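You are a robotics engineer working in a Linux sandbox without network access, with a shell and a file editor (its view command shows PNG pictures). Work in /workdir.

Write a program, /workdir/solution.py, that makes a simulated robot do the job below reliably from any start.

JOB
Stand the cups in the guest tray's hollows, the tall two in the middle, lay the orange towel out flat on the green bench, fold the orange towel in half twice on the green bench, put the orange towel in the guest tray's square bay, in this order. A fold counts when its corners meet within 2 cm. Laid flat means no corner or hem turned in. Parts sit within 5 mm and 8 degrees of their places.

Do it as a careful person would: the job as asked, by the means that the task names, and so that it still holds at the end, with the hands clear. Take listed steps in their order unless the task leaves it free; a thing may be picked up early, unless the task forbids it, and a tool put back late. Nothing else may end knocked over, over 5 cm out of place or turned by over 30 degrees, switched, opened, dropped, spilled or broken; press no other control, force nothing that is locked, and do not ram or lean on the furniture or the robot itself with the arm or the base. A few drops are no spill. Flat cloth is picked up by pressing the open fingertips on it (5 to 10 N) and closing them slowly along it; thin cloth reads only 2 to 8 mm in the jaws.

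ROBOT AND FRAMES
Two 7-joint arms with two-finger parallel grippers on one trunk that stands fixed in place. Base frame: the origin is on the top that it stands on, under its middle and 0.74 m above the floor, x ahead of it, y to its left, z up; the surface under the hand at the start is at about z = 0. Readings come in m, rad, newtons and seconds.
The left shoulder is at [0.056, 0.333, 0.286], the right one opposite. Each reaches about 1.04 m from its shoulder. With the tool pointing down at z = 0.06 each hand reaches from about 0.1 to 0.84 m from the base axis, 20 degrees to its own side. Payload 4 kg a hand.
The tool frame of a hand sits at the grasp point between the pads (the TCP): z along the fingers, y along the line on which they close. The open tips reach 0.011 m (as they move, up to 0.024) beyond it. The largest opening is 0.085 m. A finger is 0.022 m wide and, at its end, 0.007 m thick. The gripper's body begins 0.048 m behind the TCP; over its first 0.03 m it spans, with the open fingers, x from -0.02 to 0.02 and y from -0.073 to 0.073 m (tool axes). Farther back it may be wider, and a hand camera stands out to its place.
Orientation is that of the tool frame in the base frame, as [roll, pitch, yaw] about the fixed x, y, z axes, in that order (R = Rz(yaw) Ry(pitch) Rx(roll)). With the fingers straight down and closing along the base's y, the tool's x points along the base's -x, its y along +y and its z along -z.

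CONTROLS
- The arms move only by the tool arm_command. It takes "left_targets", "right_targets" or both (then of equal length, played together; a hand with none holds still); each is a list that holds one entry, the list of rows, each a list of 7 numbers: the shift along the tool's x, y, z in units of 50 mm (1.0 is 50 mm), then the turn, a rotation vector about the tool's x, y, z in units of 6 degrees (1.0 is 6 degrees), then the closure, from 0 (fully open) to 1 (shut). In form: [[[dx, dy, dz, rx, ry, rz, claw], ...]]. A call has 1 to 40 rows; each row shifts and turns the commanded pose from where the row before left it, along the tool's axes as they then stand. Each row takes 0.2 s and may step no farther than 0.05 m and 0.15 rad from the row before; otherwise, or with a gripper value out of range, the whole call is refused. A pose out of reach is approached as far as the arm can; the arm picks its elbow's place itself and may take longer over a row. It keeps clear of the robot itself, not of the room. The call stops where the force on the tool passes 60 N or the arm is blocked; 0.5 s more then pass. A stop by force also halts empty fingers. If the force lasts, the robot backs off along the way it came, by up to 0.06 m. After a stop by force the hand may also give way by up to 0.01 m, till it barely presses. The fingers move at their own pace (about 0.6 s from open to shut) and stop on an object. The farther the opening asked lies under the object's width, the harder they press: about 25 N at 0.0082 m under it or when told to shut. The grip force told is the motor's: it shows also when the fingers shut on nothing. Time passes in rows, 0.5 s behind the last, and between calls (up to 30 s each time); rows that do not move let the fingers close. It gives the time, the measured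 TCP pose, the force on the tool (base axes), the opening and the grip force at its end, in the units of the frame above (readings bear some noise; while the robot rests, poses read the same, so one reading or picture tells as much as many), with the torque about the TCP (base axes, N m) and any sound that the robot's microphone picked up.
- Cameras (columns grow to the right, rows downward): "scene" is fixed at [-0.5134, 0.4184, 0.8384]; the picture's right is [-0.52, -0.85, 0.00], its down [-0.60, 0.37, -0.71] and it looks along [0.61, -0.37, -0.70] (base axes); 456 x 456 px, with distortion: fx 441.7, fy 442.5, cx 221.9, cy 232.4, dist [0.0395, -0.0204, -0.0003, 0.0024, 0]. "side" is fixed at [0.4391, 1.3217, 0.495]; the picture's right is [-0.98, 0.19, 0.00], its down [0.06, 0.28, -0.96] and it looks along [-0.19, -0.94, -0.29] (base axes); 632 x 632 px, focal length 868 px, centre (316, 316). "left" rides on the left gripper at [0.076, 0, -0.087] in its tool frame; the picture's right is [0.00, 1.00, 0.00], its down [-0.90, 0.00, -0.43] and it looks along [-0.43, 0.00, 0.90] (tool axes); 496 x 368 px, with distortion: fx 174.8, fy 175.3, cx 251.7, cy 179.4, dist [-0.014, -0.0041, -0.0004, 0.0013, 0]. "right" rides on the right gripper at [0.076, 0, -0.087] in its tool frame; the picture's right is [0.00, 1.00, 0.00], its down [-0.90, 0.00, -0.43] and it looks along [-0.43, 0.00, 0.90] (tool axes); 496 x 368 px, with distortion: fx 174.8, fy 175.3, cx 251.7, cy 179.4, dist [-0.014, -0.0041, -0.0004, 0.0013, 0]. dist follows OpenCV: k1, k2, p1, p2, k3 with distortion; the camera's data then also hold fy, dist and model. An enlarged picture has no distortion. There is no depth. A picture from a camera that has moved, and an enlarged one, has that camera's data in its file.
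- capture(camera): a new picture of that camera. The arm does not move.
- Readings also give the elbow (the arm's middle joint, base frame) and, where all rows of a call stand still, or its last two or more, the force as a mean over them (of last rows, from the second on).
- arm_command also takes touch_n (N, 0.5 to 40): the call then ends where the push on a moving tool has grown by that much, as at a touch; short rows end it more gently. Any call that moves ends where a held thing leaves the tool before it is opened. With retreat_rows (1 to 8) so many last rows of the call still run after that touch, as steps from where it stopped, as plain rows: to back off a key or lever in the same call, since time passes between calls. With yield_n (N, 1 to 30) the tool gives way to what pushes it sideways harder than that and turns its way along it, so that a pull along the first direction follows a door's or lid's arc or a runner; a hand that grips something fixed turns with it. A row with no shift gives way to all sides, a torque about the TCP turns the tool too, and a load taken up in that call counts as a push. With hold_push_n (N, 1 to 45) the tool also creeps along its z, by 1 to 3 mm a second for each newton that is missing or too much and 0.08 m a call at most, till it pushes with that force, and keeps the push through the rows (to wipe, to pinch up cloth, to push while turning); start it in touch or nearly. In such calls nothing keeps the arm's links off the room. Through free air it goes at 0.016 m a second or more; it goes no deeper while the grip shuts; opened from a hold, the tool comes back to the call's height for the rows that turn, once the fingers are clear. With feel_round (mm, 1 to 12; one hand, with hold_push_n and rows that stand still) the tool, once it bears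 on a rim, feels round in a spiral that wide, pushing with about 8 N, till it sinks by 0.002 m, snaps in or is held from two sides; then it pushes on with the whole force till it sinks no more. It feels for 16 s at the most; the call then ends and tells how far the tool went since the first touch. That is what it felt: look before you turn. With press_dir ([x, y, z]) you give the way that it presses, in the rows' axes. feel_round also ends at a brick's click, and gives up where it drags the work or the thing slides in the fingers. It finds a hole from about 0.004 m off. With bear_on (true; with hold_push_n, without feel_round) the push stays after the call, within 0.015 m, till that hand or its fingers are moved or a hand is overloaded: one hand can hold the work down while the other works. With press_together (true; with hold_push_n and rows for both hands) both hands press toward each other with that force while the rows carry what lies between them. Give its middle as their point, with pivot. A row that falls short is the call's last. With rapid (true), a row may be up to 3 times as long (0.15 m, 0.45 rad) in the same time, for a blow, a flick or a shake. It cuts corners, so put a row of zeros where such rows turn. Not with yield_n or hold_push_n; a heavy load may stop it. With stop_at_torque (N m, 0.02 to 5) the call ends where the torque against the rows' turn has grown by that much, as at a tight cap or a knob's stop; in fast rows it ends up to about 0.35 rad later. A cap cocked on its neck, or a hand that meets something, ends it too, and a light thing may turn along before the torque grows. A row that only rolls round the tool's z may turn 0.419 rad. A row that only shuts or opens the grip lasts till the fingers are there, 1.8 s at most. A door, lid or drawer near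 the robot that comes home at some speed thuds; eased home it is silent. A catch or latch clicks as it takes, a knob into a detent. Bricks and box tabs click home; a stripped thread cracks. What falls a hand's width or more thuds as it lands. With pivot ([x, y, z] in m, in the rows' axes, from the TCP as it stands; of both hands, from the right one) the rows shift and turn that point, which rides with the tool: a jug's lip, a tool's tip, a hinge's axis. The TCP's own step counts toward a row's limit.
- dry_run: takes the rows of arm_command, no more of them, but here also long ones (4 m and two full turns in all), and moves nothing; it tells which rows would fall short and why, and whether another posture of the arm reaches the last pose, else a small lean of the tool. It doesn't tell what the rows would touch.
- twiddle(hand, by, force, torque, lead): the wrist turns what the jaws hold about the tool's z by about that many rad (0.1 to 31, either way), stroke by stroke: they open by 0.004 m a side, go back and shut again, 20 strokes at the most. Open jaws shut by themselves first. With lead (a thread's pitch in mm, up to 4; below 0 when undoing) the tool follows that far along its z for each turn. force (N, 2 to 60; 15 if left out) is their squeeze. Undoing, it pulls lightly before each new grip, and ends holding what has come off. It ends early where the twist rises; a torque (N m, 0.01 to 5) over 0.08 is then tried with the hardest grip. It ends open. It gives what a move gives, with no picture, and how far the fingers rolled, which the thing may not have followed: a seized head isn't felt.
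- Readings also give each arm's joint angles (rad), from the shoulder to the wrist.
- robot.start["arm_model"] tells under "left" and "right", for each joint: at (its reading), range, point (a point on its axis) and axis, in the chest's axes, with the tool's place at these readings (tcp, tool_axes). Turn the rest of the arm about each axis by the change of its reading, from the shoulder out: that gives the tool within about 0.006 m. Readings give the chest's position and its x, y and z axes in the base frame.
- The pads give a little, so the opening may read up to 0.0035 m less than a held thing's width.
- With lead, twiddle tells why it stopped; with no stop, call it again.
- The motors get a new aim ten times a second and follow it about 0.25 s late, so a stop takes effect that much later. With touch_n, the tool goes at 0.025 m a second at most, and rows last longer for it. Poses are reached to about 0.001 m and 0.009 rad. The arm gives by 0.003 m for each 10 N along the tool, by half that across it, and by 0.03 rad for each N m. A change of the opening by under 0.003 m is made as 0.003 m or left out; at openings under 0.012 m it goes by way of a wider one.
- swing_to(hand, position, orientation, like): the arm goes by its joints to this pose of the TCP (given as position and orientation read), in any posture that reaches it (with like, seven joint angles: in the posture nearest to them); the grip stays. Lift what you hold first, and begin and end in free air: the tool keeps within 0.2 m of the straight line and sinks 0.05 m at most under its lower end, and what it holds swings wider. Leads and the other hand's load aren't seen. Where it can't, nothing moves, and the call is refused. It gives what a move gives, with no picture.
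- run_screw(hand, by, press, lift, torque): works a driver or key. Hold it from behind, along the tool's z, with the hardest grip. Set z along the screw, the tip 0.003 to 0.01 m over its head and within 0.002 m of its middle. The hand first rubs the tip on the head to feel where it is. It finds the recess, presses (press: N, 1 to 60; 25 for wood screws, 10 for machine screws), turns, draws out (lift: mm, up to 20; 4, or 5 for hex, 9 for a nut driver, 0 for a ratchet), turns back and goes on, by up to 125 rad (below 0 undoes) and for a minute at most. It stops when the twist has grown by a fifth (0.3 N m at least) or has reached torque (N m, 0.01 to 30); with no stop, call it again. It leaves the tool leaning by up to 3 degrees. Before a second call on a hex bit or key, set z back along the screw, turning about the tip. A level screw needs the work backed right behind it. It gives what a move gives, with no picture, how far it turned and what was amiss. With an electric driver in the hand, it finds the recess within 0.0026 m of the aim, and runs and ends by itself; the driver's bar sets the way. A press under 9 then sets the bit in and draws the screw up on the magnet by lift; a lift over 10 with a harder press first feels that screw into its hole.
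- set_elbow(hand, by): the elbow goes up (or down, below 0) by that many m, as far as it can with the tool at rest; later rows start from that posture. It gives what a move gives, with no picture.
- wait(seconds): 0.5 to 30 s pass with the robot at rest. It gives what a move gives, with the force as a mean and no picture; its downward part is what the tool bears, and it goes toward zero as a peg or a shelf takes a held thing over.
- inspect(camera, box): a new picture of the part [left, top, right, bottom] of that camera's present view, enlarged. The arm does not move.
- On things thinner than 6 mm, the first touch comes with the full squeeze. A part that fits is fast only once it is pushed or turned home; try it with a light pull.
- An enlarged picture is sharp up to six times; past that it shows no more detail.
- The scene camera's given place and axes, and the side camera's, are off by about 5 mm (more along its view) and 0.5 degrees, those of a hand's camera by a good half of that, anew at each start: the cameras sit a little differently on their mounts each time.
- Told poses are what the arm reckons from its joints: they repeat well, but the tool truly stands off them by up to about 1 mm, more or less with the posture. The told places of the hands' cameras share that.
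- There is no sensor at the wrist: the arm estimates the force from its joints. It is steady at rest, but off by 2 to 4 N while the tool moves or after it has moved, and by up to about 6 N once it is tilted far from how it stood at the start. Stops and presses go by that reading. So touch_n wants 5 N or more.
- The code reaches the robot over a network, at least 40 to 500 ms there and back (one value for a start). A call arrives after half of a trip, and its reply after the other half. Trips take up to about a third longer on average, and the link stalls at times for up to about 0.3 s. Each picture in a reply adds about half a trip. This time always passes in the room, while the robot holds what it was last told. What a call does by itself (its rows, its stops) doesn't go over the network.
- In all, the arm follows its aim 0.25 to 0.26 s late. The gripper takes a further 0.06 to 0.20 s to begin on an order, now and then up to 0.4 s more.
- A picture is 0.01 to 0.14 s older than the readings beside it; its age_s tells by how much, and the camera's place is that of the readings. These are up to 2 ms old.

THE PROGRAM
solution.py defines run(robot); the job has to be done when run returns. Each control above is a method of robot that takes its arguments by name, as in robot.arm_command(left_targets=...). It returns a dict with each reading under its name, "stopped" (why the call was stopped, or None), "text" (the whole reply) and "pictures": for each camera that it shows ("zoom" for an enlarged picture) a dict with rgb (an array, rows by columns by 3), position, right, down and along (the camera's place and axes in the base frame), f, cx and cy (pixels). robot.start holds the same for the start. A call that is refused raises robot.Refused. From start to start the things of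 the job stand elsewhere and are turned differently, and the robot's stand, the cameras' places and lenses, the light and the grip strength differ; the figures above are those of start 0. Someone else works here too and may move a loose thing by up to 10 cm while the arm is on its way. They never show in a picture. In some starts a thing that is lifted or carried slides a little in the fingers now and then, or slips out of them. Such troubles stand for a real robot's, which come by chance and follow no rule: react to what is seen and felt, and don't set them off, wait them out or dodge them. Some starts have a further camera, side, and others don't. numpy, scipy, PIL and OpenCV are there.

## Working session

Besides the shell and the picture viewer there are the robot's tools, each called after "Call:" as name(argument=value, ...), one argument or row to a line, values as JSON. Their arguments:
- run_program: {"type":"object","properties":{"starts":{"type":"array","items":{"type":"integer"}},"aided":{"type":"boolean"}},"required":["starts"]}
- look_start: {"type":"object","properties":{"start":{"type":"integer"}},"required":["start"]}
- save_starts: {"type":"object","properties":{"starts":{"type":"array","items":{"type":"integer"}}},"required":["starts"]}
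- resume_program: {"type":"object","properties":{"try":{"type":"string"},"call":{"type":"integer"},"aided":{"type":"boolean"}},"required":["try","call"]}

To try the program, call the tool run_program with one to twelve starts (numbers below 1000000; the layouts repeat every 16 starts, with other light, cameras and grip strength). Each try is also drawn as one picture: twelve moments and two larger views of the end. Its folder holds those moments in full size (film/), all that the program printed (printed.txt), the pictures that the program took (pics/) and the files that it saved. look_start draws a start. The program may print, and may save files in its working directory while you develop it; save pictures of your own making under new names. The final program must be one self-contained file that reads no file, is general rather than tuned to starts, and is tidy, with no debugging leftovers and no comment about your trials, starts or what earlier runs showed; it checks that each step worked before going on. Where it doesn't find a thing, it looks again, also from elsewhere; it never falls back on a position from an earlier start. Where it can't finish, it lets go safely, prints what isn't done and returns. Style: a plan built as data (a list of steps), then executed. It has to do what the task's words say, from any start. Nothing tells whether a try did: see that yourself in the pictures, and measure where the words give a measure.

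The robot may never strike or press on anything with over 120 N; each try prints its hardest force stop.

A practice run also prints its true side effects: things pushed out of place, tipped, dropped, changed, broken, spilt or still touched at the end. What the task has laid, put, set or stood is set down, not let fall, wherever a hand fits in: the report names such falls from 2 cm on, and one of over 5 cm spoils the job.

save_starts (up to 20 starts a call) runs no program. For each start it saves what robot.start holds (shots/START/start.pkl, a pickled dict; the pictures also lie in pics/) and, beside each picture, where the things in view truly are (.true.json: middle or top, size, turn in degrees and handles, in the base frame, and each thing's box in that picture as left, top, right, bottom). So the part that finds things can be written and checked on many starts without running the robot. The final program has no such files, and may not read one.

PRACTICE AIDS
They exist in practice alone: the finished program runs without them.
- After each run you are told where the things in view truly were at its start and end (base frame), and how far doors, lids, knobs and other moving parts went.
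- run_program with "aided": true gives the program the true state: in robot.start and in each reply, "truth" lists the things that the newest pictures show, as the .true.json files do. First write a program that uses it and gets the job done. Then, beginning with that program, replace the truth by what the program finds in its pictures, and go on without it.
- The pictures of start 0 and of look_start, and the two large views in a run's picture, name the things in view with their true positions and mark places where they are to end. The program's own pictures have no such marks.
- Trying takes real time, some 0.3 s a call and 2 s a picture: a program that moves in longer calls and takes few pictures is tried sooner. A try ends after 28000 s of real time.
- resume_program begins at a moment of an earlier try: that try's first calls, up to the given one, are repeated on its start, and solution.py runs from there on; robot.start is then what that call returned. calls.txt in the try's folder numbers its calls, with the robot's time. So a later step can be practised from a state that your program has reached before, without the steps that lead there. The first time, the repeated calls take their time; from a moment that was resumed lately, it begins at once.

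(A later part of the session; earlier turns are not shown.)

```bash
cd /workdir; cat dev/devhead.py dev/devtail.py dev/xlib.py dev/x3.py dev/mk3.sh; cat dev/sum10.py dev/tail.py dev/seq.py dev/pm2.py dev/f1err.py
```

```text
# ---- dev only
import os, time, pickle
def note(*a):
    with open('log.txt','a') as f: print(*[np.round(x,4).tolist() if isinstance(x,np.ndarray) else round(x,4) if isinstance(x,float) else x for x in a],file=f)
def note_reply(rig,control,r):
    if control in('capture','inspect'): return
    ex={k:v for k,v in r.items() if not k.startswith(('left_','right_','chest','left joints','right joints','stopped in')) and k not in('text','t','pictures','truth','stopped')}
    note('  t',r.get('t'),control[:3],*[f"| {h[0]} {np.round(r[h+'_position'],4).tolist()} F{r[h+'_force']} w{r[h+'_width']} g{r[h+'_gripper_force']} ez{r[h+'_elbow'][2]:.2f} q{np.round(r[h+'_joint angles'],1).tolist()}".replace(', ',',') for h in HANDS],str(r['stopped'] or '')[:90],str(ex or '')[:300])
def true_towel(rig):
    t=[t for t in rig.state.get('truth',[]) if t['name']=='orange towel']; return t[0] if t else None
def show(rig,tag=''):
    t=true_towel(rig)
    if t: note('TOWEL',tag,t['own_corners'],t['lies_open'],t['top_z'])
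COUNT=[0]
def save_view(tag,view,marks=(),rig=None,lines=()):
    COUNT[0]+=1
    im=np.ascontiguousarray(np.clip(view.rgb*view.seen[...,None],0,255).astype(np.uint8)[...,::-1])
    px=lambda p:tuple(int(round(v)) for v in ((np.asarray(p[:2])-view.origin)/view.cell)[::-1])
    for p in marks: cv2.circle(im,px(p),4,(255,255,255),1)
    for a,b in lines: cv2.line(im,px(a),px(b),(255,255,0),1)
    t=rig and true_towel(rig)
    if t:
        for p in t['own_corners']: cv2.circle(im,px(p),2,(255,0,0),-1)
    cv2.imwrite(f'v{COUNT[0]:02d}_{tag}.png',im)
    d=dict(view.picture.data); d['truth']=t; d['used']=(view.picture.position,view.picture.axes); d['origin']=view.origin; d['shape']=view.seen.shape
    pickle.dump(d,open(f'v{COUNT[0]:02d}_{tag}.pkl','wb'))
def keep(rig,tag,P):
    COUNT[0]+=1; d=dict(P.data); d['truth']=rig.state.get('truth'); d['pose']=rig.pose['left'].__dict__.copy(); d['mount']=rig.mount; pickle.dump(d,open(f'k{COUNT[0]:02d}_{tag}.pkl','wb'))
def things(rig,tag):
    note('CUPS',tag,[(t['name'][0],t['centre'],t['tilt']) for t in rig.state.get('truth',[]) if 'cup' in t['name'] or t['name']=='guest tray'])
def gaps(rig,tag,way=np.array([0,1.])):
    t=true_towel(rig)
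    if t: C=np.array(t['own_corners']); note('GAPS',tag,'along',np.round(1000*C[:,:2]@way).astype(int),'across',np.round(1000*C[:,:2]@leftward(way)).astype(int),t['lies_open'],t['top_z'],'z',np.round(1000*C[:,2]).astype(int))
def seen_towel(job):
    o,rig=job.towel,job.rig; tag=['s','fold1','fold2'][job.folds] if not job.tray.covers(o.centre,0) else 'bay'; t=true_towel(rig)
    show(rig,tag); save_view(tag,o.view,o.line[o.tips()],rig)
    if tag=='s': note('AREA',o.area,o.sides,o.lacks,t and t['lies_open'])
    else: gaps(rig,{'fold1':'1','fold2':'2'}.get(tag,tag)); note('SIZE',np.round(1000*np.linalg.norm(o.quad-np.roll(o.quad,1,0),axis=1)).astype(int),np.round(1000*o.lacks).astype(int))
    if tag=='bay': note('BAY',np.round(1000*(o.quad.mean(0)-job.tray.bay)).astype(int),t and np.round(1000*(np.array(t['centre'][:2])-job.tray.bay)).astype(int),round(np.degrees(wrap(bearing(o.quad[0]-o.quad[1]+o.quad[3]-o.quad[2]),np.pi/2))))
def seen_plan(job,edge,ways):
    G=together(ways,0); o=job.towel; note('EDGE',edge.clean,min(job.rig.gap(*q) for q in zip(ways['left'],ways['right'])),G); save_view('plan',o.view,[p.xy for p in G.values()],job.rig,[[o.line[i] for i in edge.ends.values()]])
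_run=run
def run(robot):
    try: _run(robot)
    except Exception:
        import traceback; note(traceback.format_exc()); print('failed')

# ---- experiment helpers
def snap(rig,tag,look,half,cam='right'):
    position,axes=rig.measured(cam); lens=rig.lens
    pts=look+half*np.array(list(product((-1,1),(-1,1),(-0.5,0.5))))
    seen=(pts-position-axes@CAMERA_PLACE)@axes@CAMERA_AXES
    px=[lens['cx'],lens['cy']]+lens['f']*seen[:,:2]/np.maximum(seen[:,2:],0.02)
    size=np.array(lens['rgb'].shape[1::-1]); low=np.clip(px.min(0),0,size-40); high=np.clip(px.max(0),low+40,size)
    d=rig.call('inspect',camera=cam,box=[int(v) for v in (*low,*high)])['pictures']['zoom']
    COUNT[0]+=1; im=np.ascontiguousarray(np.asarray(d['rgb'])[...,::-1]); cv2.putText(im,f'{tag} w{1000*rig.width("left"):.1f}',(5,25),0,0.9,(255,0,0),2); cv2.imwrite(f'p{COUNT[0]:02d}_{tag}.png',im)
def quick_job(robot,tray=(0.42,0.23)):
    job=Job(robot); job.tray=Tray(np.array(tray),0.0)
    for t in robot.start.get('truth',[]):
        if t['name']=='guest tray': job.tray=Tray(np.array(t['centre'][:2]),0.0)
    job.rig.lens=job.rig.picture().data
    return job
K=int(os.getcwd().split('start')[-1])
TRIALS=[('36',0.036,PRESS,1.0),('36r',0.036,PRESS,3.0),('50r',0.05,PRESS,3.5),('66r',0.066,PRESS,4.0),('24r',0.024,PRESS,2.3),('50light',0.05,0.001,3.5)]
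def run(robot):
    job=quick_job(robot); rig=job.rig; recover(rig)
    LAY=replace(LAY_FLAT,tries=6)
    if not carry_out(job,LAY,False): return
    note('DONE')
    if not carry_out(job,replace(PLAN[2],tries=1),True) and job.folds!=1: return
    note('DONE')
    for i,(hand,share) in enumerate((('left',0.5),('right',0.5),('left',0.25),('right',0.25),('left',0.75),('right',0.75))):
        name,bite,depth,roll=TRIALS[(i+K)%6]
        try:
            if i and i%2==0: look_at_towel(job)
            a,b,c,d=from_side(job.towel.quad,LEFT*SIDE[hand]); inward=leftward(unit(b-a))
            if (b-a)@AHEAD*job.laid.onward<0: a,b=b,a
            point=a+share*(b-a); opening=bite+CLEAR
            grip=Pose(point+inward*(bite-opening/2),0.0,bearing(inward)+np.pi/2,opening,roll=-0.002/opening)
            grip=rig.fit_all({hand:[grip]})[hand][0]
            pinch(rig,{hand:grip},{hand:inward},2,depth,roll=roll); w=rig.width(hand)
            note('VAR',name,hand[0],share,round(1000*w,1))
            up=rig.pose[hand].shifted(inward*0.02).but(z=0.055); rig.go(hand,up,step=0.015); gaps(rig,'x')
            snap(rig,name+hand[0],at_height(up.xy,0.05),0.045,hand)
            down=up.shifted(-inward*0.02).but(z=0.003,roll=0.0); rig.go(hand,down,step=0.012)
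            smooth_out(rig,{hand:opening},{hand:inward},2)
            s=down.shifted(inward*0.005); rig.go(hand,s.but(z=0.05),s.but(z=0.05),s.but(z=0.005),s.shifted(-inward*(bite+0.01)).but(z=0.005),s.shifted(-inward*(bite+0.01)).but(z=0.06),step=0.015)
        except Trouble as t: note('TROUBLE',t); recover(rig)
    look_at_towel(job)
#!/bin/bash
cd /workdir; dev/mk.sh src/[2-6]*.py "$@" dev/devtail.py; python3 -m pyflakes solution.py 2>/dev/null
import sys,re,ast,numpy as np,glob
run=sys.argv[1]
for d in sorted(glob.glob(f'/workdir/runs/{run}_start*'),key=lambda d:int(d.split('start')[1])):
    out=[d.split('start')[1]+':']; L=open(d+'/log.txt').read().split('\n'); last=''
    for l in L:
        if l.startswith('  t'): last=l
        if l.startswith('HELD'): out.append('H'+'/'.join(str(round(1e3*x,1)) for x in ast.literal_eval(l[5:])))
        if l.startswith('AREA'):
            m=re.match(r'AREA (\S+) (\[.*?\]) (\[.*?\]) (\S+)',l); out.append(f"A{m[1][3:]}(L{min(ast.literal_eval(m[2]))*1e3:.0f},c{max(ast.literal_eval(m[3]))*1e3:.0f},{m[4]})")
        if l.startswith(('FREE','HANGOUT','TRAY')): out.append(l.split()[0].lower())
        if l.startswith('MOVE'): out.append('cup')
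        if l.startswith('EDGE'): out.append('E' if l.split()[1]=='True' else 'e')
        if l.startswith('DONE'): out.append('\n    ')
        if l.startswith('SIZE'): out.append(l[4:].replace(' ',''))
        m=re.match(r'GAPS (\S+) along (\[.*?\]) across (\[.*?\]) (\S+) (\S+) z (\[.*?\])',l)
        if m:
            C=np.array([ast.literal_eval(m[2]),ast.literal_eval(m[3]),ast.literal_eval(m[6])]).T; D=np.linalg.norm(C[:,None]-C,axis=-1)
            g=np.sort(D,axis=1)[:,1].max() if D.max()>200 else D.max(); out.append(f"{m[1]}={g:.0f}"+(f"(z{float(m[5])*1e3:.0f})" if m[1] in('1','2','bay') else ''))
        if l.startswith(('BAY','VAR')): out.append(l)
        if l.startswith('TROUBLE'): out.append('!!'+l[-28:]+'@'+last.split()[1])
        if 'Error' in l: out.append('!!!'+l[-90:])
    print(*out)
"""tail.py RUN ks: last flat view, fold1, fold2, bay for each start"""
import sys,glob
from PIL import Image,ImageDraw
run=sys.argv[1]; S=int(sys.argv[3]) if len(sys.argv)>3 else 330
ks=sys.argv[2].split(',')
W=Image.new('RGB',(S*len(ks),S*4))
for i,k in enumerate(ks):
    for j,(t,q) in enumerate((('s',165),('fold1',165),('fold2',110),('bay',130))):
        fs=sorted(glob.glob(f'/workdir/runs/{run}_start{k}/v*_{t}.png'))
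        if not fs: continue
        im=Image.open(fs[-1 if t!='fold2' else 0]).convert('RGB'); w,h=im.size; im=im.crop((w//2-q,h//2-q,w//2+q,h//2+q)).resize((S,S),Image.LANCZOS); ImageDraw.Draw(im).text((2,2),k+' '+t,fill=(0,0,255)); W.paste(im,(S*i,S*j))
W.save('/workdir/tmp/m.png')
from PIL import Image,ImageDraw
import glob,sys
run=sys.argv[1]; ks=sys.argv[2].split(','); pats=sys.argv[3].split(','); n=int(sys.argv[4]); S=int(sys.argv[5]) if len(sys.argv)>5 else 250; half=int(sys.argv[6]) if len(sys.argv)>6 else 200
W=Image.new('RGB',(n*S,len(ks)*S))
for r,k in enumerate(ks):
    fs=[f for f in sorted(glob.glob(f'/workdir/runs/{run}_start{k}/v*.png')) if f[:-4].split('_')[-1] in pats]
    for i,f in enumerate(fs[:n]):
        im=Image.open(f).convert('RGB'); w,h=im.size; q=min(half,w//2); im=im.crop((w//2-q,h//2-q,w//2+q,h//2+q)).resize((S,S),Image.LANCZOS); ImageDraw.Draw(im).text((2,2),k+' '+f.split('/')[-1][:-4],fill=(0,0,255)); W.paste(im,(S*i,S*r))
W.save('/workdir/tmp/m.png')
import sys,glob
from PIL import Image,ImageDraw
run,ks,n,w=sys.argv[1],sys.argv[2].split(','),int(sys.argv[3]),int(sys.argv[4]); pat=sys.argv[5] if len(sys.argv)>5 else '*'; h=w*3//4
W=Image.new('RGB',(n*w,h*len(ks)))
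for r,k in enumerate(ks):
    for i,f in enumerate(sorted(glob.glob(f'/workdir/runs/{run}_start{k}/p??_{pat}.png'))[:n]):
        im=Image.open(f).convert('RGB').rotate(180); im.thumbnail((w,h),Image.LANCZOS); ImageDraw.Draw(im).text((2,2),k+' '+f.split('/')[-1][:-4],fill=(0,0,255)); W.paste(im,(w*i,h*r))
W.save('/workdir/tmp/m.png')
import sys,re,ast,glob,numpy as np
for run in sys.argv[1:]:
  for d in sorted(glob.glob(f'/workdir/runs/{run}_start*'),key=lambda d:int(d.split('start')[1])):
    L=[l for l in open(d+'/log.txt') if l.startswith(('TOWEL','  t'))]; C=lambda l:np.array(ast.literal_eval(re.search(r'\[\[.*\]\]',l)[0]))*1e3
    i=next((i for i,l in enumerate(L) if l.startswith('TOWEL fold1')),None)
    if i is None: continue
    j=max(k for k in range(i) if L[k].startswith('TOWEL pinched')); s=max(k for k in range(j) if L[k].startswith('TOWEL s'))
    F,P,S=C(L[i]),C(L[j]),C(L[s]); G=np.array([ast.literal_eval(x) for x in re.findall(r'\| \w (\[.*?\])',L[j-1])])*1e3
    way=-1 if F[:,0].mean()>S[:,0].mean()-20 and F[:,0].mean()>430 else 1
    out=[]
    for side in (1,-1):
        idx=[k for k in range(4) if side*(S[k,1]-S[:,1].mean())>0]; lead,trail=sorted(idx,key=lambda k:-way*S[k,0])
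        g=G[0 if side>0 else 1]
        # lead half ends up on top; + means it is the longer one
        out.append(f"{'L' if side>0 else 'R'} len {np.linalg.norm(S[lead]-S[trail]):.0f} aim {way*(g[0]-(S[lead,0]+S[trail,0])/2):+.0f} drawn {way*(S-P)[lead,0]:.0f}/{way*(P-S)[trail,0]:.0f} err {-way*(F[lead]-F[trail])[0]:+.0f},{(F[lead]-F[trail])[1]:+.0f},{(F[lead]-F[trail])[2]:+.0f}")
    sk=np.degrees(np.arctan2(*(S[np.argsort(S[:,0])[2:]].mean(0)-S[np.argsort(S[:,0])[:2]].mean(0))[1::-1]))+np.degrees(np.arctan2(*(S[np.argsort(S[:,1])[2:]].mean(0)-S[np.argsort(S[:,1])[:2]].mean(0))[:2]))
    print(run,d.split('start')[1],way,*out,f'shear {sk:.1f}',sep=' | ')
```

```bash
cd /workdir; cat src/20_tray.py src/22_cups.py src/24_cupmove.py src/26_cupdo.py
```

```text
# ---------------------------------------------------------------- seeing the tray

TRAY_HALF = np.array([0.132, 0.122])
TRAY_SIDES = np.array([[1.0, 0], [0, 1], [-1, 0], [0, -1]])
TRAY_TOP, HOLLOW_FLOOR, BAY_FLOOR = 0.018, 0.01, 0.006
BAY, BAY_HALF = np.array([0.032, 0.0]), np.array([0.09, 0.11])
HOLLOWS = ((-0.094, -0.027, 0.0175), (-0.094, 0.027, 0.0175), (-0.094, -0.088, 0.0225), (-0.094, 0.088, 0.0225))  # x, y, radius


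@dataclass(frozen=True)
class Tray:
    """The tray, by its middle and the direction from its hollows to its bay."""
    centre: np.ndarray
    yaw: float

    @property
    def axes(self):
        return np.array([toward(self.yaw), leftward(toward(self.yaw))])

    @property
    def bay(self):
        return self.place(BAY)

    def place(self, local):
        return self.centre + np.asarray(local) @ self.axes

    def local(self, xy):
        return (xy - self.centre) @ self.axes.T

    def covers(self, xy, margin):
        return np.all(np.abs(self.local(xy)) < TRAY_HALF + margin, axis=-1)

    def in_bay(self, xy, margin):
        return np.all(np.abs(self.local(xy) - BAY) < BAY_HALF + margin, axis=-1)

    def floor(self, xy):
        """The height at which a cup would stand at this place."""
        if min(dist(self.local(xy), hollow[:2]) for hollow in HOLLOWS) < 0.006:
            return HOLLOW_FLOOR
        return BAY_FLOOR if self.in_bay(xy, -0.01) else TRAY_TOP if self.covers(xy, 0.0) else 0.0


def spot_tray(picture, centre):
    """The wooden rectangle of the tray's size on the green bench, roughly; or None."""
    view = TopView(picture, centre, 0.48, TRAY_TOP, 0.004)
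    wood = view.seen & (view.red > 0.2) & (view.red < 0.46) & (view.yellow > 0.1)
    offsets, best = view.cell * (np.stack(np.indices((101, 101)), axis=-1) - 50), (0.55, None)
    for yaw in np.radians(range(0, 180, 3)):
        covers = Tray(np.zeros(2), yaw).covers
        rim, round_it = covers(offsets, 0) & ~covers(offsets, -0.016), covers(offsets, 0.02) & ~covers(offsets, 0.004)
        score = cv2.filter2D(np.float32(wood), -1, np.float32(rim / rim.sum() - round_it / round_it.sum()), borderType=cv2.BORDER_CONSTANT)
        if score.max() > best[0]:
            best = score.max(), Tray(view.grid.reshape(-1, 2)[score.argmax()], yaw)
    return best[1]


def tray_border(picture, tray, search):
    """Where wood meets bench near the tray's sides in an enlarged picture, as rows of column, row, height and side."""
    rows, out = [], np.arange(-search - 0.004, search + 0.004, 0.0004)
    for side, (outward, half) in enumerate(zip(TRAY_SIDES, np.tile(TRAY_HALF, 2))):
        z = 0.0 if tray.local(picture.position[:2]) @ outward > half else TRAY_TOP
        along = np.linspace(-0.108, 0.108, 37)[:, None, None] * leftward(outward)
        points = at_height(tray.place(along + (half + out)[:, None] * outward), z)
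        rgb, seen = picture.sample(points)
        red, yellow = (ndimage.gaussian_filter1d(tint(rgb), 2) for tint in (redness, yellowness))
        fall = np.maximum(-np.gradient(red + yellow, axis=1), 1e-6)
        likely = (red[:, :-18] - red[:, 18:] > 0.24) & (yellow[:, :-18] - yellow[:, 18:] > 0.1) & seen[:, :-18] & seen[:, 18:]
        for i in np.flatnonzero(likely.sum(axis=1) > 4):
            k = 9 + np.argmax(fall[i, 9:-9] * likely[i])
            point = np.average(points[i, k - 6:k + 7], axis=0, weights=fall[i, k - 6:k + 7] ** 2)
            rows.append((*picture.project(point), z, side))
    return np.reshape(rows, (-1, 4))


def border_errors(picture, tray, border):
    sides = border[:, 3].astype(int)
    local = tray.local(picture.on_plane(border[:, :2], border[:, 2]))
    return np.sum(local * TRAY_SIDES[sides], axis=1) - TRAY_HALF[sides % 2]


def fit_tray(shots, tray, mount, calibrate=False):
    """The tray, and with `calibrate` also the camera's mount, that best fit its border in these enlarged pictures.
    The tray is None where the pictures do not show it there."""
    leeway = np.array([0.01, 0.01, 0.1, 0.0005] + [0.003 * calibrate] * 3 + [0.005 * calibrate] * 3)

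    def changed(steps):
        by = steps * leeway
        return Tray(tray.centre + by[:2], tray.yaw + by[2]), by[3], mount + by[4:]

    def errors(steps):
        moved, swell, mounted = changed(steps)
        return np.concatenate([border_errors(Picture(shot, mounted), moved, border) - swell for shot, border in zip(shots, borders)])

    steps = np.zeros(10)
    for search in (0.014, 0.005, 0.003):
        moved, _, mounted = changed(steps)
        borders = [tray_border(Picture(shot, mounted), moved, search) for shot in shots]
        across = np.bincount(np.vstack(borders)[:, 3].astype(int) % 2, minlength=2)
        if across.min() < 10:
            return None, mount
        steps = least_squares(lambda s: np.append(np.arcsinh(errors(s) / 0.0006) / 2, s), steps).x
    good = all(len(border) > 20 for border in borders) and np.mean(np.abs(errors(steps)) < 0.0012) > 0.85
    note('FIT', np.std(errors(steps)), steps[3] * leeway[3], [len(b) for b in borders], good)  # DEV
    return changed(steps)[::2] if good else (None, mount)


def hollows_show(picture, tray):
    """How clearly the rims of the hollows show at their places."""
    ring = toward(np.linspace(0, 2 * np.pi, 40, endpoint=False)).T
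    rims = [np.vstack([[x, y] + (radius + out) * ring for x, y, radius in HOLLOWS]) for out in (0.003, -0.003)]
    outside, inside = np.log(picture.sample(at_height(tray.place(rims), TRAY_TOP))[0][..., 0] + 3)
    return np.mean(np.clip(np.abs(outside - inside), 0, 0.15))


def find_tray(picture, rough, mount):
    """The tray in an enlarged picture, from its rough place; or None."""
    fits = [fit_tray([picture.data], Tray(rough.centre, rough.yaw + turn), mount)[0] for turn in (0, np.pi / 2)]
    trays = [Tray(tray.centre, wrap(tray.yaw + turn)) for tray in fits if tray for turn in (0, np.pi)]
    return max(trays, key=lambda tray: hollows_show(picture, tray), default=None)


TRAY_VANTAGES = ((0.42, 0.25), (0.42, -0.05), (0.4, 0.5), (0.45, -0.3), (0.28, 0.15))
CALIBRATION_VIEWS = (((0.0, 0.0), 0.3, 4.7), ((-0.05, -0.09), 0.22, 3.1), ((0.0, 0.0), 0.14, 1.6),
                     ((-0.09, 0.05), 0.24, 1.6), ((0.0, 0.0), 0.22, 0.3))  # place on the tray, height, turn


def tray_picture(rig, tray):
    return rig.close_up(square(tray.centre, 0.17, 0.0))


def search_tray(rig, vantages):
    for spot in vantages:
        rig.look_from(spot, 0.3)
        rough = spot_tray(rig.picture(), spot)
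        if rough:
            rig.look_from(rough.centre, 0.28)
            tray = find_tray(tray_picture(rig, rough), rough, rig.mount)
            if tray:
                return tray
    raise Trouble("the tray is nowhere to be seen")


def measure_tray(job):
    """Find the tray and view it from all round, which also tells how the hand's camera sits on its mount."""
    rig, last, job.tray = job.rig, job.tray, None
    tray = search_tray(rig, ((last.centre,) if last else ()) + TRAY_VANTAGES)
    shots = []
    for place, z, turn in CALIBRATION_VIEWS[::1 if rig.wrist_turn("left", rig.pose["left"]) > 2.5 else -1]:
        rig.look_from(tray.place(place), z, turn)
        shots.append(tray_picture(rig, tray).data)
    job.tray, mount = fit_tray(shots, tray, np.zeros(6), calibrate=True)
    if job.tray is None:
        raise Trouble("the views of the tray do not agree")
    rig.mount = mount
    note('TRAY', job.tray.centre, np.degrees(job.tray.yaw), 1000 * mount); things(rig, 'tray')  # DEV


def look_at_tray(job, place, z, turn=None):
    """An enlarged picture from over this place on the tray, which is measured anew if it has been moved."""
    for _ in range(3):
        if job.tray:
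            job.rig.look_from(job.tray.place(place), z, turn)
            picture = tray_picture(job.rig, job.tray)
            now = fit_tray([picture.data], job.tray, job.rig.mount)[0]
            if now and dist(now.centre, job.tray.centre) + 0.1 * abs(now.yaw - job.tray.yaw) < 0.003:
                return picture
        measure_tray(job)
    raise Trouble("the tray is not seen twice at one place")

# ---------------------------------------------------------------- seeing the cups

@dataclass(frozen=True)
class Kind:
    name: str
    radius: float
    height: float
    lip: float                       # height of the bright line of its rim
    hold: float                      # height over the cup's foot of the lowest point of the fingers that hold it


TALL, LOW = Kind("tall", 0.018, 0.05, 0.0494, 0.018), Kind("low", 0.024, 0.028, 0.026, 0.012)


@dataclass(frozen=True, eq=False)
class Cup:
    """An upright cup, by the middle of its foot."""
    kind: Kind
    xy: np.ndarray
    z: float = 0.0

    @property
    def top(self):
        return self.z + self.kind.height

    @property
    def balls(self):
        """Small balls round its outside."""
        ring = self.xy + self.kind.radius * toward(np.linspace(0, 2 * np.pi, 16, endpoint=False)).T
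        return at_height(np.vstack([at_height(ring, self.z), at_height(ring, self.top)]), 0.0)

    def grip(self, heading, lean, opening):
        """The pose whose pads, closing, meet the cup's sides near the rim."""
        z = self.z + self.kind.hold + 0.011 * abs(np.sin(lean))
        contact = min(self.top - 0.001, z + 0.02)
        return Pose(self.xy - (contact - z) * np.tan(lean) * toward(heading), z, heading, opening, lean)


def seats(tray):
    """The cups as they are to stand in the tray."""
    return [Cup(TALL if radius < 0.02 else LOW, tray.place([x, y]), HOLLOW_FLOOR) for x, y, radius in HOLLOWS]


def rim_scores(view, radius):
    """For each cell of a top view, how well a white cup's rim of this radius fits round it (1 at best)."""
    rgb = cv2.GaussianBlur(view.rgb, (0, 0), 0.0005 / view.cell)
    light = np.log(rgb.sum(axis=-1) + 10)
    white = np.clip((view.red - view.yellow) / 0.2, 0, 1) * (view.red < 0.24) * (rgb.mean(axis=-1) > 0.3 * view.bench.mean())
    white = np.float32(white * view.seen)

    def beside(field, offset):
        move = np.float32([[1, 0, offset[1] / view.cell], [0, 1, offset[0] / view.cell]])
        return cv2.warpAffine(field, move, field.shape[::-1], flags=cv2.INTER_LINEAR | cv2.WARP_INVERSE_MAP)

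    ways, score = toward(np.linspace(0, 2 * np.pi, 24, endpoint=False)).T, 0.0
    for way in ways:
        rim, inside, outside = (radius - 0.0014) * way, (radius - 0.0055) * way, (radius + 0.0022) * way
        rim_light, rim_white = beside(light, rim), beside(white, rim)
        ridge = np.tanh((rim_light - beside(light, inside)) / 0.15)
        edge = np.tanh((rim_light - beside(light, outside)) / 0.25 + rim_white - beside(white, outside))
        score += rim_white * (ridge * beside(white, inside) + edge) / 2
    return score / len(ways)


def see_cups(picture, centre, half, z=0.0, kinds=(TALL, LOW), least=0.55):
    """The cups that stand at height z in this part of a picture, each with its score, the clearest first."""
    found = []
    for kind in kinds:
        view = TopView(picture, centre, half + 0.03, z + kind.lip)
        score = rim_scores(view, kind.radius)
        for cell in np.argwhere((score > least) & (score == ndimage.maximum_filter(score, 31))):
            near = np.maximum(score[cell[0] - 3:cell[0] + 4, cell[1] - 3:cell[1] + 4] - 0.7 * score[tuple(cell)], 0)
            if near.shape == (7, 7):
                found.append((float(score[tuple(cell)]), Cup(kind, view.place(cell - 3 + ndimage.center_of_mass(near)), z)))
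    return clearest(found)


def clearest(found):
    """Of scored sightings that overlap, the best."""
    found = sorted(found, key=lambda pair: -pair[0])
    return [(score, cup) for k, (score, cup) in enumerate(found) if all(dist(cup.xy, other.xy) > 0.034 for _, other in found[:k])]

# ---------------------------------------------------------------- planning the cups' ways

# Upright cylinders (x, y, radius, top): the left arm's foot, and the trunk's foot, bracket and pole.
ROBOT_POSTS = [(0.06, 0.33, 0.052, 0.36), (0.0, 0.0, 0.05, 0.11), (0.056, 0.011, 0.02, 0.11), (0.056, -0.011, 0.02, 0.11),
               (-0.02, 0.0, 0.035, 1.0)]
CUP_LEANS = np.radians([0, 8, -8, 16, -16, 23, -23, 30, 35, 40, 45])
CUP_HEADINGS = np.radians(range(-135, 480, 10))
CARRY_HEIGHTS = (0.011, 0.029, 0.047, 0.069)
HOVER = 0.085                        # height of the fingertips that clears every cup


class Surroundings:
    """What the left hand has to keep clear of among the cups."""

    def __init__(self, tray, cups):
        self.tray = tray
        self.posts = np.array(ROBOT_POSTS + [(*cup.xy, cup.kind.radius, cup.top) for cup in cups])

    def gaps(self, balls):
        """The room between these balls and each post, and lastly the tray."""
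        beside = np.hypot(balls[:, :1] - self.posts[:, 0], balls[:, 1:2] - self.posts[:, 1]) - self.posts[:, 2]
        beside = np.column_stack([beside, (np.abs(self.tray.local(balls[:, :2])) - TRAY_HALF).max(axis=1)])
        above = balls[:, 2:3] - np.append(self.posts[:, 3], TRAY_TOP)
        return (np.hypot(np.maximum(beside, 0), np.maximum(above, 0)) - balls[:, 3:]).min(axis=0)

    def crowding(self, balls):
        """A cost for the lack of room round these balls; infinite where they touch something."""
        gaps = self.gaps(balls)
        return np.inf if gaps.min() < 0.002 else float(np.sum(np.maximum(1 - gaps / 0.018, 0) ** 2))


@lru_cache(200)
def grips_in_reach(rig, cup, lean, play):
    """The grips with this lean that the left hand can come to, each with the balls that it sweeps on its way in."""
    grips = []
    for heading in CUP_HEADINGS:
        grip = cup.grip(heading, lean, 2 * cup.kind.radius + play)
        if rig.reaches("left", grip) and rig.reaches("left", grip.drawn_back(HOVER)):
            way = [grip.drawn_back(z) for z in np.linspace(grip.z, HOVER, 4)]
            grips.append((grip, np.vstack([part for p in way for part in (p.balls, p.finger_balls)])))
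    return grips


def free_grips(rig, cup, around, lean, play):
    """Those of them that touch nothing, as (cost, pose). Reaching behind the robot costs extra."""
    grips = [(around.crowding(swept) + 3 * max(-swept[:, 0].min(), 0), grip)
             for grip, swept in grips_in_reach(rig, cup, lean, play)]
    return [grip for grip in grips if grip[0] < np.inf]


def carrying_way(rig, cup, take, put, around, wider):
    """A way for the hand from one grip to the other that keeps the cup low, as (cost, poses), or None."""
    ends = [p.but(z=take.z - cup.z, opening=2 * cup.kind.radius) for p in (take, put)]
    count = 8 + int(40 * dist(take.xy, put.xy) + 8 * abs(put.heading - take.heading))
    way = [ends[0]] + [rig.round_shoulder("left", *ends, f / count, wider) for f in range(1, count)] + [ends[1]]
    heights = []
    for pose in way:
        held = Cup(cup.kind, pose.xy + dist(cup.xy, take.xy) * np.sign(take.lean) * toward(pose.heading))
        balls = np.vstack([pose.balls, pose.finger_balls, held.balls])
        heights.append(next((z for z in CARRY_HEIGHTS if around.gaps(balls + [0, 0, z, 0]).min() > 0.007), None))
        if heights[-1] is None or rig.wrist_bend("left", pose) < LEAST_BEND:
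            return None
    heights = ndimage.maximum_filter1d(heights, 3)
    return 12 * (heights.max() + heights.mean()) + 2 * abs(wider), [p.shifted(up=z) for p, z in zip(way, heights)]


@dataclass
class CupMove:
    cost: float
    cup: Cup
    goal: Cup
    take: Pose = None
    way: list = None
    put: Pose = None


def plan_cup(rig, cup, goal, around):
    """The easiest move of a cup to its goal, with the left hand at one lean all the way, which keeps it upright."""
    pairs, best = [], CupMove(100.0, cup, goal)
    for lean in CUP_LEANS:
        takes, puts = free_grips(rig, cup, around, lean, 0.02), free_grips(rig, goal, around, lean, 0.012)
        pairs += sorted(((a + b + 0.4 * abs(lean) + 0.1 * abs(put.heading - take.heading), take, put)
                         for (a, take), (b, put) in product(takes, puts)), key=lambda pair: pair[0])[:8:4]
    for (cost, take, put), wider in product(sorted(pairs, key=lambda pair: pair[0]), (0, -0.04, 0.04, -0.08)):
        if cost + 0.5 + 2 * abs(wider) < best.cost:
            carry = carrying_way(rig, cup, take, put, around, wider)
            if carry and cost + carry[0] < best.cost:
                best = CupMove(cost + carry[0], cup, goal, take, carry[1], put)
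    return best


def plan_cups(rig, tray, loose, seated):
    """The moves that take the loose cups to the free hollows of their kinds, in the easiest order."""
    def by_kind_and_bearing(cups):
        return sorted(cups, key=lambda cup: (cup.kind.name, bearing(cup.xy - rig.shoulder["left"][:2])))

    goals = by_kind_and_bearing(seat for seat in seats(tray) if all(dist(seat.xy, cup.xy) > 0.01 for cup in seated))
    pairs = list(zip(by_kind_and_bearing(loose), goals))

    @lru_cache(None)
    def move(index, before):
        others = [pair[i in before] for i, pair in enumerate(pairs) if i != index]
        return plan_cup(rig, *pairs[index], Surroundings(tray, seated + others))

    plans = ([move(index, frozenset(order[:k])) for k, index in enumerate(order)] for order in permutations(range(len(pairs))))
    return min(plans, key=lambda plan: sum(move.cost * (1.01 - 0.001 * k) for k, move in enumerate(plan)))

# ---------------------------------------------------------------- standing the cups in the tray

CUP_VANTAGES = ((-1.3, 0.22, 1.57), (-0.4, 0.22, 1.57), (0.5, 0.22, 1.57), (1.2, 0.22, 1.57), (0.0, 0.3, 3.1),
                (-0.9, 0.3, 3.1), (-1.2, 0.45, 3.1), (-0.8, 0.5, 1.57), (-1.3, 0.22, 4.7))  # bearing, distance, turn
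SQUEEZE = 0.009                      # how far under a cup's width the jaws aim
FEELING = [np.zeros(2)] + [0.0022 * toward(angle) for angle in np.radians([0, 180, 60, 240, 120, 300])]


def sightings(picture, tray, centre, half):
    """The scored cups in this part of a picture, on the bench or on the tray."""
    found = [pair for pair in see_cups(picture, centre, half) if not tray.covers(pair[1].xy, 0.02)]
    for _, cup in see_cups(picture, tray.centre, 0.17, HOLLOW_FLOOR):
        if tray.covers(cup.xy, 0.02):
            found += see_cups(picture, cup.xy, 0.015, tray.floor(cup.xy), [cup.kind])[:1]
    return found


def sits_in(cup, seat):
    return cup.kind is seat.kind and dist(cup.xy, seat.xy) < 0.004


def look_at_cups(job):
    """Look till two cups of each kind are seen, and sort them into those in their hollows and the loose ones."""
    rig = job.rig
    picture = look_at_tray(job, (-0.07, 0.0), 0.2)
    found = sightings(picture, job.tray, job.tray.centre, 0.2)
    job.seated = [seat for seat in seats(job.tray) if any(sits_in(cup, seat) for _, cup in found)]
    keep(rig, 'row', picture)  # DEV
    if len(job.seated) == len(HOLLOWS):
        turn = rig.wrist_turn("left", rig.pose["left"])
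        picture = look_at_tray(job, (-0.07, 0.0), 0.18, turn + (2.5 if turn < np.pi else -2.5))
        found = sightings(picture, job.tray, job.tray.centre, 0.2)
        job.seated = [seat for seat in seats(job.tray) if any(sits_in(cup, seat) for _, cup in found)]
        keep(rig, 'row', picture)  # DEV
    for angle, out, turn in CUP_VANTAGES:
        cups = [cup for _, cup in clearest(found) if all(dist(cup.xy, seat.xy) > 0.02 for seat in job.seated)]
        missing = {kind: 2 - sum(seat.kind is kind for seat in job.seated) for kind in (TALL, LOW)}
        job.loose = [cup for kind, count in missing.items() for cup in [c for c in cups if c.kind is kind][:count]]
        if len(job.seated + job.loose) == len(HOLLOWS):
            note('SEEN', len(job.seated), [(round(s, 2), c.kind.name[0], np.round(c.xy, 4).tolist(), c.z) for s, c in clearest(found)]); things(rig, 'seen')  # DEV
            return
        spot = rig.shoulder["left"][:2] + out * toward(angle)
        rig.look_from(spot, 0.22, turn)
        picture = rig.close_up(square(spot, 0.2, 0.0))
        found += sightings(picture, job.tray, spot, 0.3)
        keep(rig, 'survey', picture)  # DEV
    raise Trouble("not all four cups are seen standing")


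def open_and_leave(rig, opening):
    apart = rig.pose["left"].but(opening=opening)
    rig.go("left", apart, apart, apart, apart.drawn_back(HOVER))


def take_cup(rig, move):
    """Grip the cup, after a last look from just over it. Gives how far off the planned place the grip is."""
    cup, width = move.cup, 2 * move.cup.kind.radius
    rig.travel({"left": move.take.drawn_back(HOVER)})
    picture = rig.close_up(square(cup.xy, 0.055, cup.top))
    keep(rig, 'hover', picture)  # DEV
    seen = see_cups(picture, cup.xy, 0.006, cup.z, [cup.kind])
    if not seen:
        raise Trouble("the cup is no longer at its place")
    grip = move.take.shifted(seen[0][1].xy - cup.xy)
    rig.go("left", grip.drawn_back(cup.top + 0.012))
    if rig.go("left", grip, touch_n=7):
        rig.go("left", grip.drawn_back(HOVER))
        raise Trouble("the fingers touched something on their way round the cup")
    rig.go("left", *[grip.but(opening=width + more) for more in (0.006, 0.0, -SQUEEZE, -SQUEEZE, -SQUEEZE)])
    note('WIDTH', rig.width('left'), grip.xy - move.take.xy); things(rig, 'shut')  # DEV
    check_hold(rig, move)


def check_hold(rig, move):
    if abs(rig.width("left") - 2 * move.cup.kind.radius + 0.001) > 0.004:
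        open_and_leave(rig, move.take.opening)
        raise Trouble("the cup is not in the fingers")


def carry_cup(rig, move, way):
    opening = rig.pose["left"].opening
    rig.go("left", *[p.but(opening=opening) for p in way], step=0.02)
    note('WIDTH', rig.width('left')); things(rig, 'over')  # DEV
    check_hold(rig, move)


def lower_cup(rig, put):
    """Lower the held cup till it bears on something; gives how far over the pose `put` that is."""
    put = put.but(opening=rig.pose["left"].opening)
    rig.go("left", put.but(z=max(rig.pose["left"].z, put.z + 0.012)), step=0.01)
    rig.go("left", put.shifted(up=-0.003), step=0.002, touch_n=6)
    note('PUT', rig.read_pose("left").z - put.z); things(rig, 'down')  # DEV
    return rig.read_pose("left").z - put.z


def feel_into_hollow(rig, move):
    """Lower the cup at the hollow's place, and round it if it bears on the rim; tells whether it went in."""
    for offset in FEELING:
        if lower_cup(rig, move.put.shifted(offset)) < 0.004:
            return True
        rig.go("left", rig.pose["left"].shifted(up=0.004))
        check_hold(rig, move)
    return False


def seat_a_cup(job):
    """Take the cup that is best taken next to its hollow. If it does not go in, it is stood back where it was."""
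    rig = job.rig
    move = plan_cups(rig, job.tray, job.loose, job.seated)[0]
    if move.take is None:
        raise Trouble("the hand has no room to take a cup")
    note('MOVE', move.cup.kind.name, move.cup.xy, move.goal.xy, np.degrees([move.take.lean, move.take.heading, move.put.heading]), move.cost)  # DEV
    take_cup(rig, move)
    carry_cup(rig, move, [rig.pose["left"].but(z=move.way[0].z)] + move.way)
    if not feel_into_hollow(rig, move):
        carry_cup(rig, move, [p.shifted(up=0.008) for p in move.way[::-1]])
        lower_cup(rig, move.take)
    open_and_leave(rig, move.put.opening)
```

```bash
cd /workdir; cat dev/mk.sh; cat dev/cz.py; dev/mk3.sh dev/xlib.py; cd dev; python3 cz.py 029 025 2>&1 | tail -70; python3 sum10.py 029 | cut -c1-330
```

```text
#!/bin/bash
cd /workdir; cat src/10_core.py dev/devhead.py "$@" > solution.py; python3 -m py_compile solution.py && date
from off6 import *
import re,ast
rows=[]; from PIL import Image,ImageDraw
for run in sys.argv[1:]:
  for d in sorted(glob.glob(f'/workdir/runs/{run}_start*'),key=lambda d:int(d.split('start')[1])):
    k=int(d.split('start')[1])
    for f in sorted(glob.glob(d+'/v*_s.pkl')):
        D=pickle.load(open(f,'rb'))
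        if D['truth']['lies_open']<0.93: continue
        job,C=load(f,k,0.002); o=job.towel
        for i in range(4):
            j=np.linalg.norm(o.quad-C[i,:2],axis=1).argmin()
            rows.append((round(1e3*C[i,2]),round(1e3*o.lacks[j]),round(1e3*S.dist(o.quad[j],C[i,:2])),f'{run}/{k}/{f[-9:-6]}/{i}',job,o.quad[j],C[i]))
Z=np.array([r[:3] for r in rows]); print(len(Z))
for lo,hi in((0,3),(3,5),(5,7),(7,9),(9,12),(12,16),(16,40)):
    m=(Z[:,1]>=lo)&(Z[:,1]<hi); print('lack',lo,hi,m.sum(),'z',sorted(Z[m,0].tolist())[-12:],'off',sorted(Z[m,2].tolist())[-8:])
sel=sorted([r for r in rows if r[0]>=9 or r[1]>=9 and r[3][:3]!='025'],key=lambda r:r[3])[:40]; W=Image.new('RGB',(8*220,220*((len(sel)+7)//8)))
for n,r in enumerate(sel):
    v=S.TopView(r[4].towel.view.picture,r[5]+0.02*S.unit(r[4].towel.centre-r[5]),0.045,0.002,0.09/219); im=Image.fromarray(np.uint8(np.clip(v.rgb*1.2,0,255))); dr=ImageDraw.Draw(im); dr.text((2,2),f'{r[3]} z{r[0]} lack{r[1]}',fill=(0,0,255))
    p=(r[6][:2]-v.origin)/v.cell; dr.ellipse([p[1]-2,p[0]-2,p[1]+2,p[0]+2],fill=(0,0,255)); W.paste(im,(220*(n%8),220*(n//8)))
W.save('/workdir/tmp/m.png')
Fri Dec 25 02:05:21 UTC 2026
264
lack 0 3 54 z [7, 7, 7, 8, 8, 8, 8, 8, 8, 10, 13, 19] off [7, 7, 8, 8, 9, 9, 10, 11]
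lack 3 5 84 z [6, 6, 7, 7, 7, 7, 8, 8, 9, 11, 13, 20] off [8, 8, 9, 9, 11, 11, 11, 13]
lack 5 7 53 z [3, 4, 5, 6, 6, 7, 7, 7, 7, 10, 11, 21] off [9, 9, 10, 10, 11, 12, 17, 45]
lack 7 9 24 z [1, 1, 1, 1, 1, 3, 3, 3, 3, 5, 11, 11] off [9, 9, 11, 11, 12, 14, 14, 17]
lack 9 12 16 z [1, 1, 1, 1, 1, 2, 2, 3, 3, 7, 12, 24] off [12, 13, 14, 17, 19, 20, 21, 38]
lack 12 16 12 z [1, 1, 1, 1, 1, 1, 1, 1, 1, 1, 3, 13] off [21, 21, 21, 21, 21, 21, 21, 36]
lack 16 40 21 z [1, 1, 1, 1, 1, 1, 1, 1, 1, 2, 4, 9] off [39, 39, 39, 40, 41, 44, 44, 44]
0: A175(L22,c43,0.24) e H3.5/0.0 A202(L46,c41,0.28) e H2.3/3.5 A534(L176,c15,0.71) e H2.3/2.3 A732(L257,c9,0.97) free H2.0 A725(L249,c21,0.95) free H2.0 A7(L246,c75,0.9) e H2.3/2.3 A724(L250,c15,0.96)
1: A17(L43,c14,0.23) e H3.7/2.2 A557(L207,c11,0.73) e H0.4/2.2 A582(L197,c18,0.76) E H2.2/3.0 A699(L241,c14,0.9) E H2.2/2.2 A746(L259,c6,0.97) E H2.2/2.2 A72(L253,c6,0.93) E H3.0/2.2 A757(L266,c6,0.98) 
     H2.2/2.2 1=8(z16) [133,280,137,279][5,1,2,5] 
     H3.3 VAR 36r l 0.5 3.3 x=58 H1.9 VAR 50r r 0.5 1.9 x=36 1=6(z19) [280,135,280,136][1,3,7,4] H3.7 VAR 66r l 0.25 3.7 x=9 H0.0 VAR 24r r 0.25 0.0 x=9 1=9(z30) [138,263,137,232][16,4,2,2] H15.2 VAR 50light l 0.75 15.2 x=156 H0.0 VAR 36 r 0.75 0.0 x=6 1=9(z28) [260,138,234,136][5,3,6,6]
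4: A18(L62,c45,0.24) e H3.2/2.4 A579(L207,c32,0.75) E H2.4/2.4 A749(L265,c6,0.99) 
     H2.4/2.4 1=9(z12) [276,136,274,138][2,1,7,2] 
     H1.9 VAR 24r l 0.5 1.9 x=40 H2.4 VAR 50light r 0.5 2.4 x=25 1=13(z13) [278,136,271,137][4,2,2,3] H4.0 VAR 36 l 0.25 4.0 x=12 H0.0 VAR 36r r 0.25 0.0 x=9 1=11(z19) [287,138,257,138][5,2,1,11] H13.2 VAR 50r l 0.75 13.2 x=193 H4.0 VAR 66r r 0.75 4.0 x=6 1=10(z18) [266,137,260,137][2,4,2,5]
5: A173(L45,c11,0.24) e H3.2/0.0 A19(L34,c12,0.27) e H8.4/2.1 A546(L190,c9,0.72) E H2.7/2.3 A733(L261,c8,0.96) 
     H2.3/2.3 1=5(z16) [275,136,275,134][1,8,9,2] 
     H3.2 VAR 50light l 0.5 3.2 x=10 H0.0 VAR 36 r 0.5 0.0 x=16 1=16(z18) [135,264,134,259][5,1,6,6] H2.1 VAR 36r l 0.25 2.1 x=44 H1.7 VAR 50r r 0.25 1.7 x=79 1=14(z22) [137,264,133,262][3,2,4,3] H4.8 VAR 66r l 0.75 4.8 x=200 H0.0 VAR 24r r 0.75 0.0 x=83 1=83(z41) [252,136,226,136][3,4,1,11]
6: A164(L62,c11,0.24) e H3.6/2.4 A573(L202,c21,0.76) E H2.4/2.0 A725(L258,c10,0.97) free H1.2 A732(L262,c6,0.98) 
     H2.4/2.0 1=6(z13) [274,135,272,135][1,2,4,1] 
     H9.5 VAR 36 l 0.5 9.5 x=50 H1.2 VAR 36r r 0.5 1.2 x=42 1=9(z12) [276,135,272,135][3,0,1,3] H4.1 VAR 50r l 0.25 4.1 x=8 H2.0 VAR 66r r 0.25 2.0 x=72 1=20(z17) [138,286,137,248][9,5,1,5] H12.8 VAR 24r l 0.75 12.8 x=67 H2.4 VAR 50light r 0.75 2.4 x=50 1=56(z29) [289,141,308,86][14,16,21,1]
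7: A187(L56,c19,0.25) e H4.8/2.0 A557(L170,c32,0.72) E H2.4/2.4 A737(L256,c7,0.96) E H2.4/1.6 A725(L256,c10,0.95) free H2.4 A754(L265,c6,0.98) 
     H2.0/2.4 1=13(z15) [139,279,140,278][4,9,1,2] 
     H3.2 VAR 36r l 0.5 3.2 x=26 H0.0 VAR 50r r 0.5 0.0 x=15 1=16(z17) [140,264,139,280][1,11,2,12] H0.0 VAR 66r l 0.25 0.0 x=16 H0.0 VAR 24r r 0.25 0.0 x=22 1=22(z26) [139,269,140,243][3,14,3,3] H2.8 VAR 50light l 0.75 2.8 x=22 H0.0 VAR 36 r 0.75 0.0 x=23 1=22(z27) [136,262,140,256][1,13,2,5]
8: A182(L14,c8,0.25) e H2.7/6.2 A568(L194,c12,0.75) E H2.3/2.7 A731(L262,c9,0.97) 
     H2.3/2.3 1=9(z14) [136,268,133,276][1,1,1,7] 
     H3.1 VAR 50r l 0.5 3.1 x=9 H2.3 VAR 66r r 0.5 2.3 x=44 1=9(z19) [137,268,135,269][4,3,3,7] H0.0 VAR 24r l 0.25 0.0 x=8 H4.3 VAR 50light r 0.25 4.3 x=35 1=16(z16) [135,278,135,266][2,7,5,4] H4.7 VAR 36 l 0.75 4.7 x=12 H1.2 VAR 36r r 0.75 1.2 x=7 1=3(z12) [264,135,270,137][3,1,7,1]
11: A182(L50,c27,0.25) e H3.6/2.3 A561(L213,c15,0.73) E H2.3/2.9 A754(L268,c8,0.97) 
     H2.3/2.3 1=9(z15) [135,276,139,283][3,2,4,7] 
     H3.2 VAR 50light l 0.5 3.2 x=12 H0.0 VAR 36 r 0.5 0.0 x=9 1=9(z18) [136,263,138,268][1,0,2,3] H0.0 VAR 36r l 0.25 0.0 x=8 H1.2 VAR 50r r 0.25 1.2 x=50 1=10(z24) [139,267,138,254][15,1,3,6] H15.6 VAR 66r l 0.75 15.6 x=170 H0.0 VAR 24r r 0.75 0.0 x=9 1=9(z36) [278,140,226,141][3,2,4,13]
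12: A169(L22,c21,0.23) e H3.3/0.0 A205(L12,c16,0.29) e H7.7/2.4 A614(L213,c17,0.8) E H2.4/2.4 A749(L266,c8,0.99) 
     H2.4/2.4 1=8(z12) [139,274,137,279][1,0,4,7] 
     H4.4 VAR 36 l 0.5 4.4 x=30 H0.0 VAR 36r r 0.5 0.0 x=11 1=12(z16) [139,272,137,277][2,2,3,3] H4.0 VAR 50r l 0.25 4.0 x=13 H2.0 VAR 66r r 0.25 2.0 x=6 1=7(z19) [139,281,137,259][5,3,1,2] H8.8 VAR 24r l 0.75 8.8 x=6 H5.5 VAR 50light r 0.75 5.5 x=19 1=7(z17) [138,270,137,264][4,3,3,0]
13: A159(L0,c21,0.22) e H3.7/2.2 A596(L223,c24,0.79) E H2.2/2.2 A707(L253,c8,0.95) E H2.2/3.0 A729(L263,c6,0.97) 
     H2.2/2.2 1=31(z14) [135,273,138,292][4,1,18,5] 
     H3.3 VAR 36r l 0.5 3.3 x=32 H1.5 VAR 50r r 0.5 1.5 x=66 1=34(z22) [135,271,141,289][5,3,23,6] H4.1 VAR 66r l 0.25 4.1 x=41 H0.0 VAR 24r r 0.25 0.0 x=35 1=35(z29) [133,260,142,260][14,4,21,2] H3.7 VAR 50light l 0.75 3.7 x=39 H0.0 VAR 36 r 0.75 0.0 x=34 1=35(z27) [135,261,146,237][12,3,23,5]
14: A173(L32,c18,0.24) e H2.7/2.1 A623(L224,c12,0.79) E H2.1/2.4 A729(L260,c8,0.94) e H2.4/2.4 A758(L266,c6,0.98) 
     H2.4/2.4 1=10(z15) [279,135,279,139][1,4,7,1] 
     H3.9 VAR 50r l 0.5 3.9 x=18 H2.1 VAR 66r r 0.5 2.1 x=69 1=13(z19) [140,278,134,273][4,2,3,7] H0.0 VAR 24r l 0.25 0.0 x=12 H4.5 VAR 50light r 0.25 4.5 x=13 1=9(z14) [138,284,136,266][1,8,2,5] H3.6 VAR 36 l 0.75 3.6 x=7 H0.0 VAR 36r r 0.75 0.0 x=6 1=8(z12) [140,277,136,268][2,6,1,6]
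15: A174(L59,c44,0.23) e H3.2/1.9 A587(L212,c20,0.77) E H2.4/2.4 A748(L265,c10,0.97) free H1.6 A753(L264,c7,0.98) 
     H2.4/2.4 1=12(z12) [139,277,135,277][2,1,4,5] 
     H4.0 VAR 66r l 0.5 4.0 x=12 H0.0 VAR 24r r 0.5 0.0 x=12 1=12(z27) [140,251,136,266][3,2,3,6] H30.4 VAR 50light l 0.25 30.4 x=10 H0.0 VAR 36 r 0.25 0.0 x=12 1=11(z32) [139,244,138,242][12,3,3,3] H25.3 VAR 36r l 0.75 25.3 x=14 H1.9 VAR 50r r 0.75 1.9 x=62 1=15(z37) [136,251,137,255][6,5,3,14]
```

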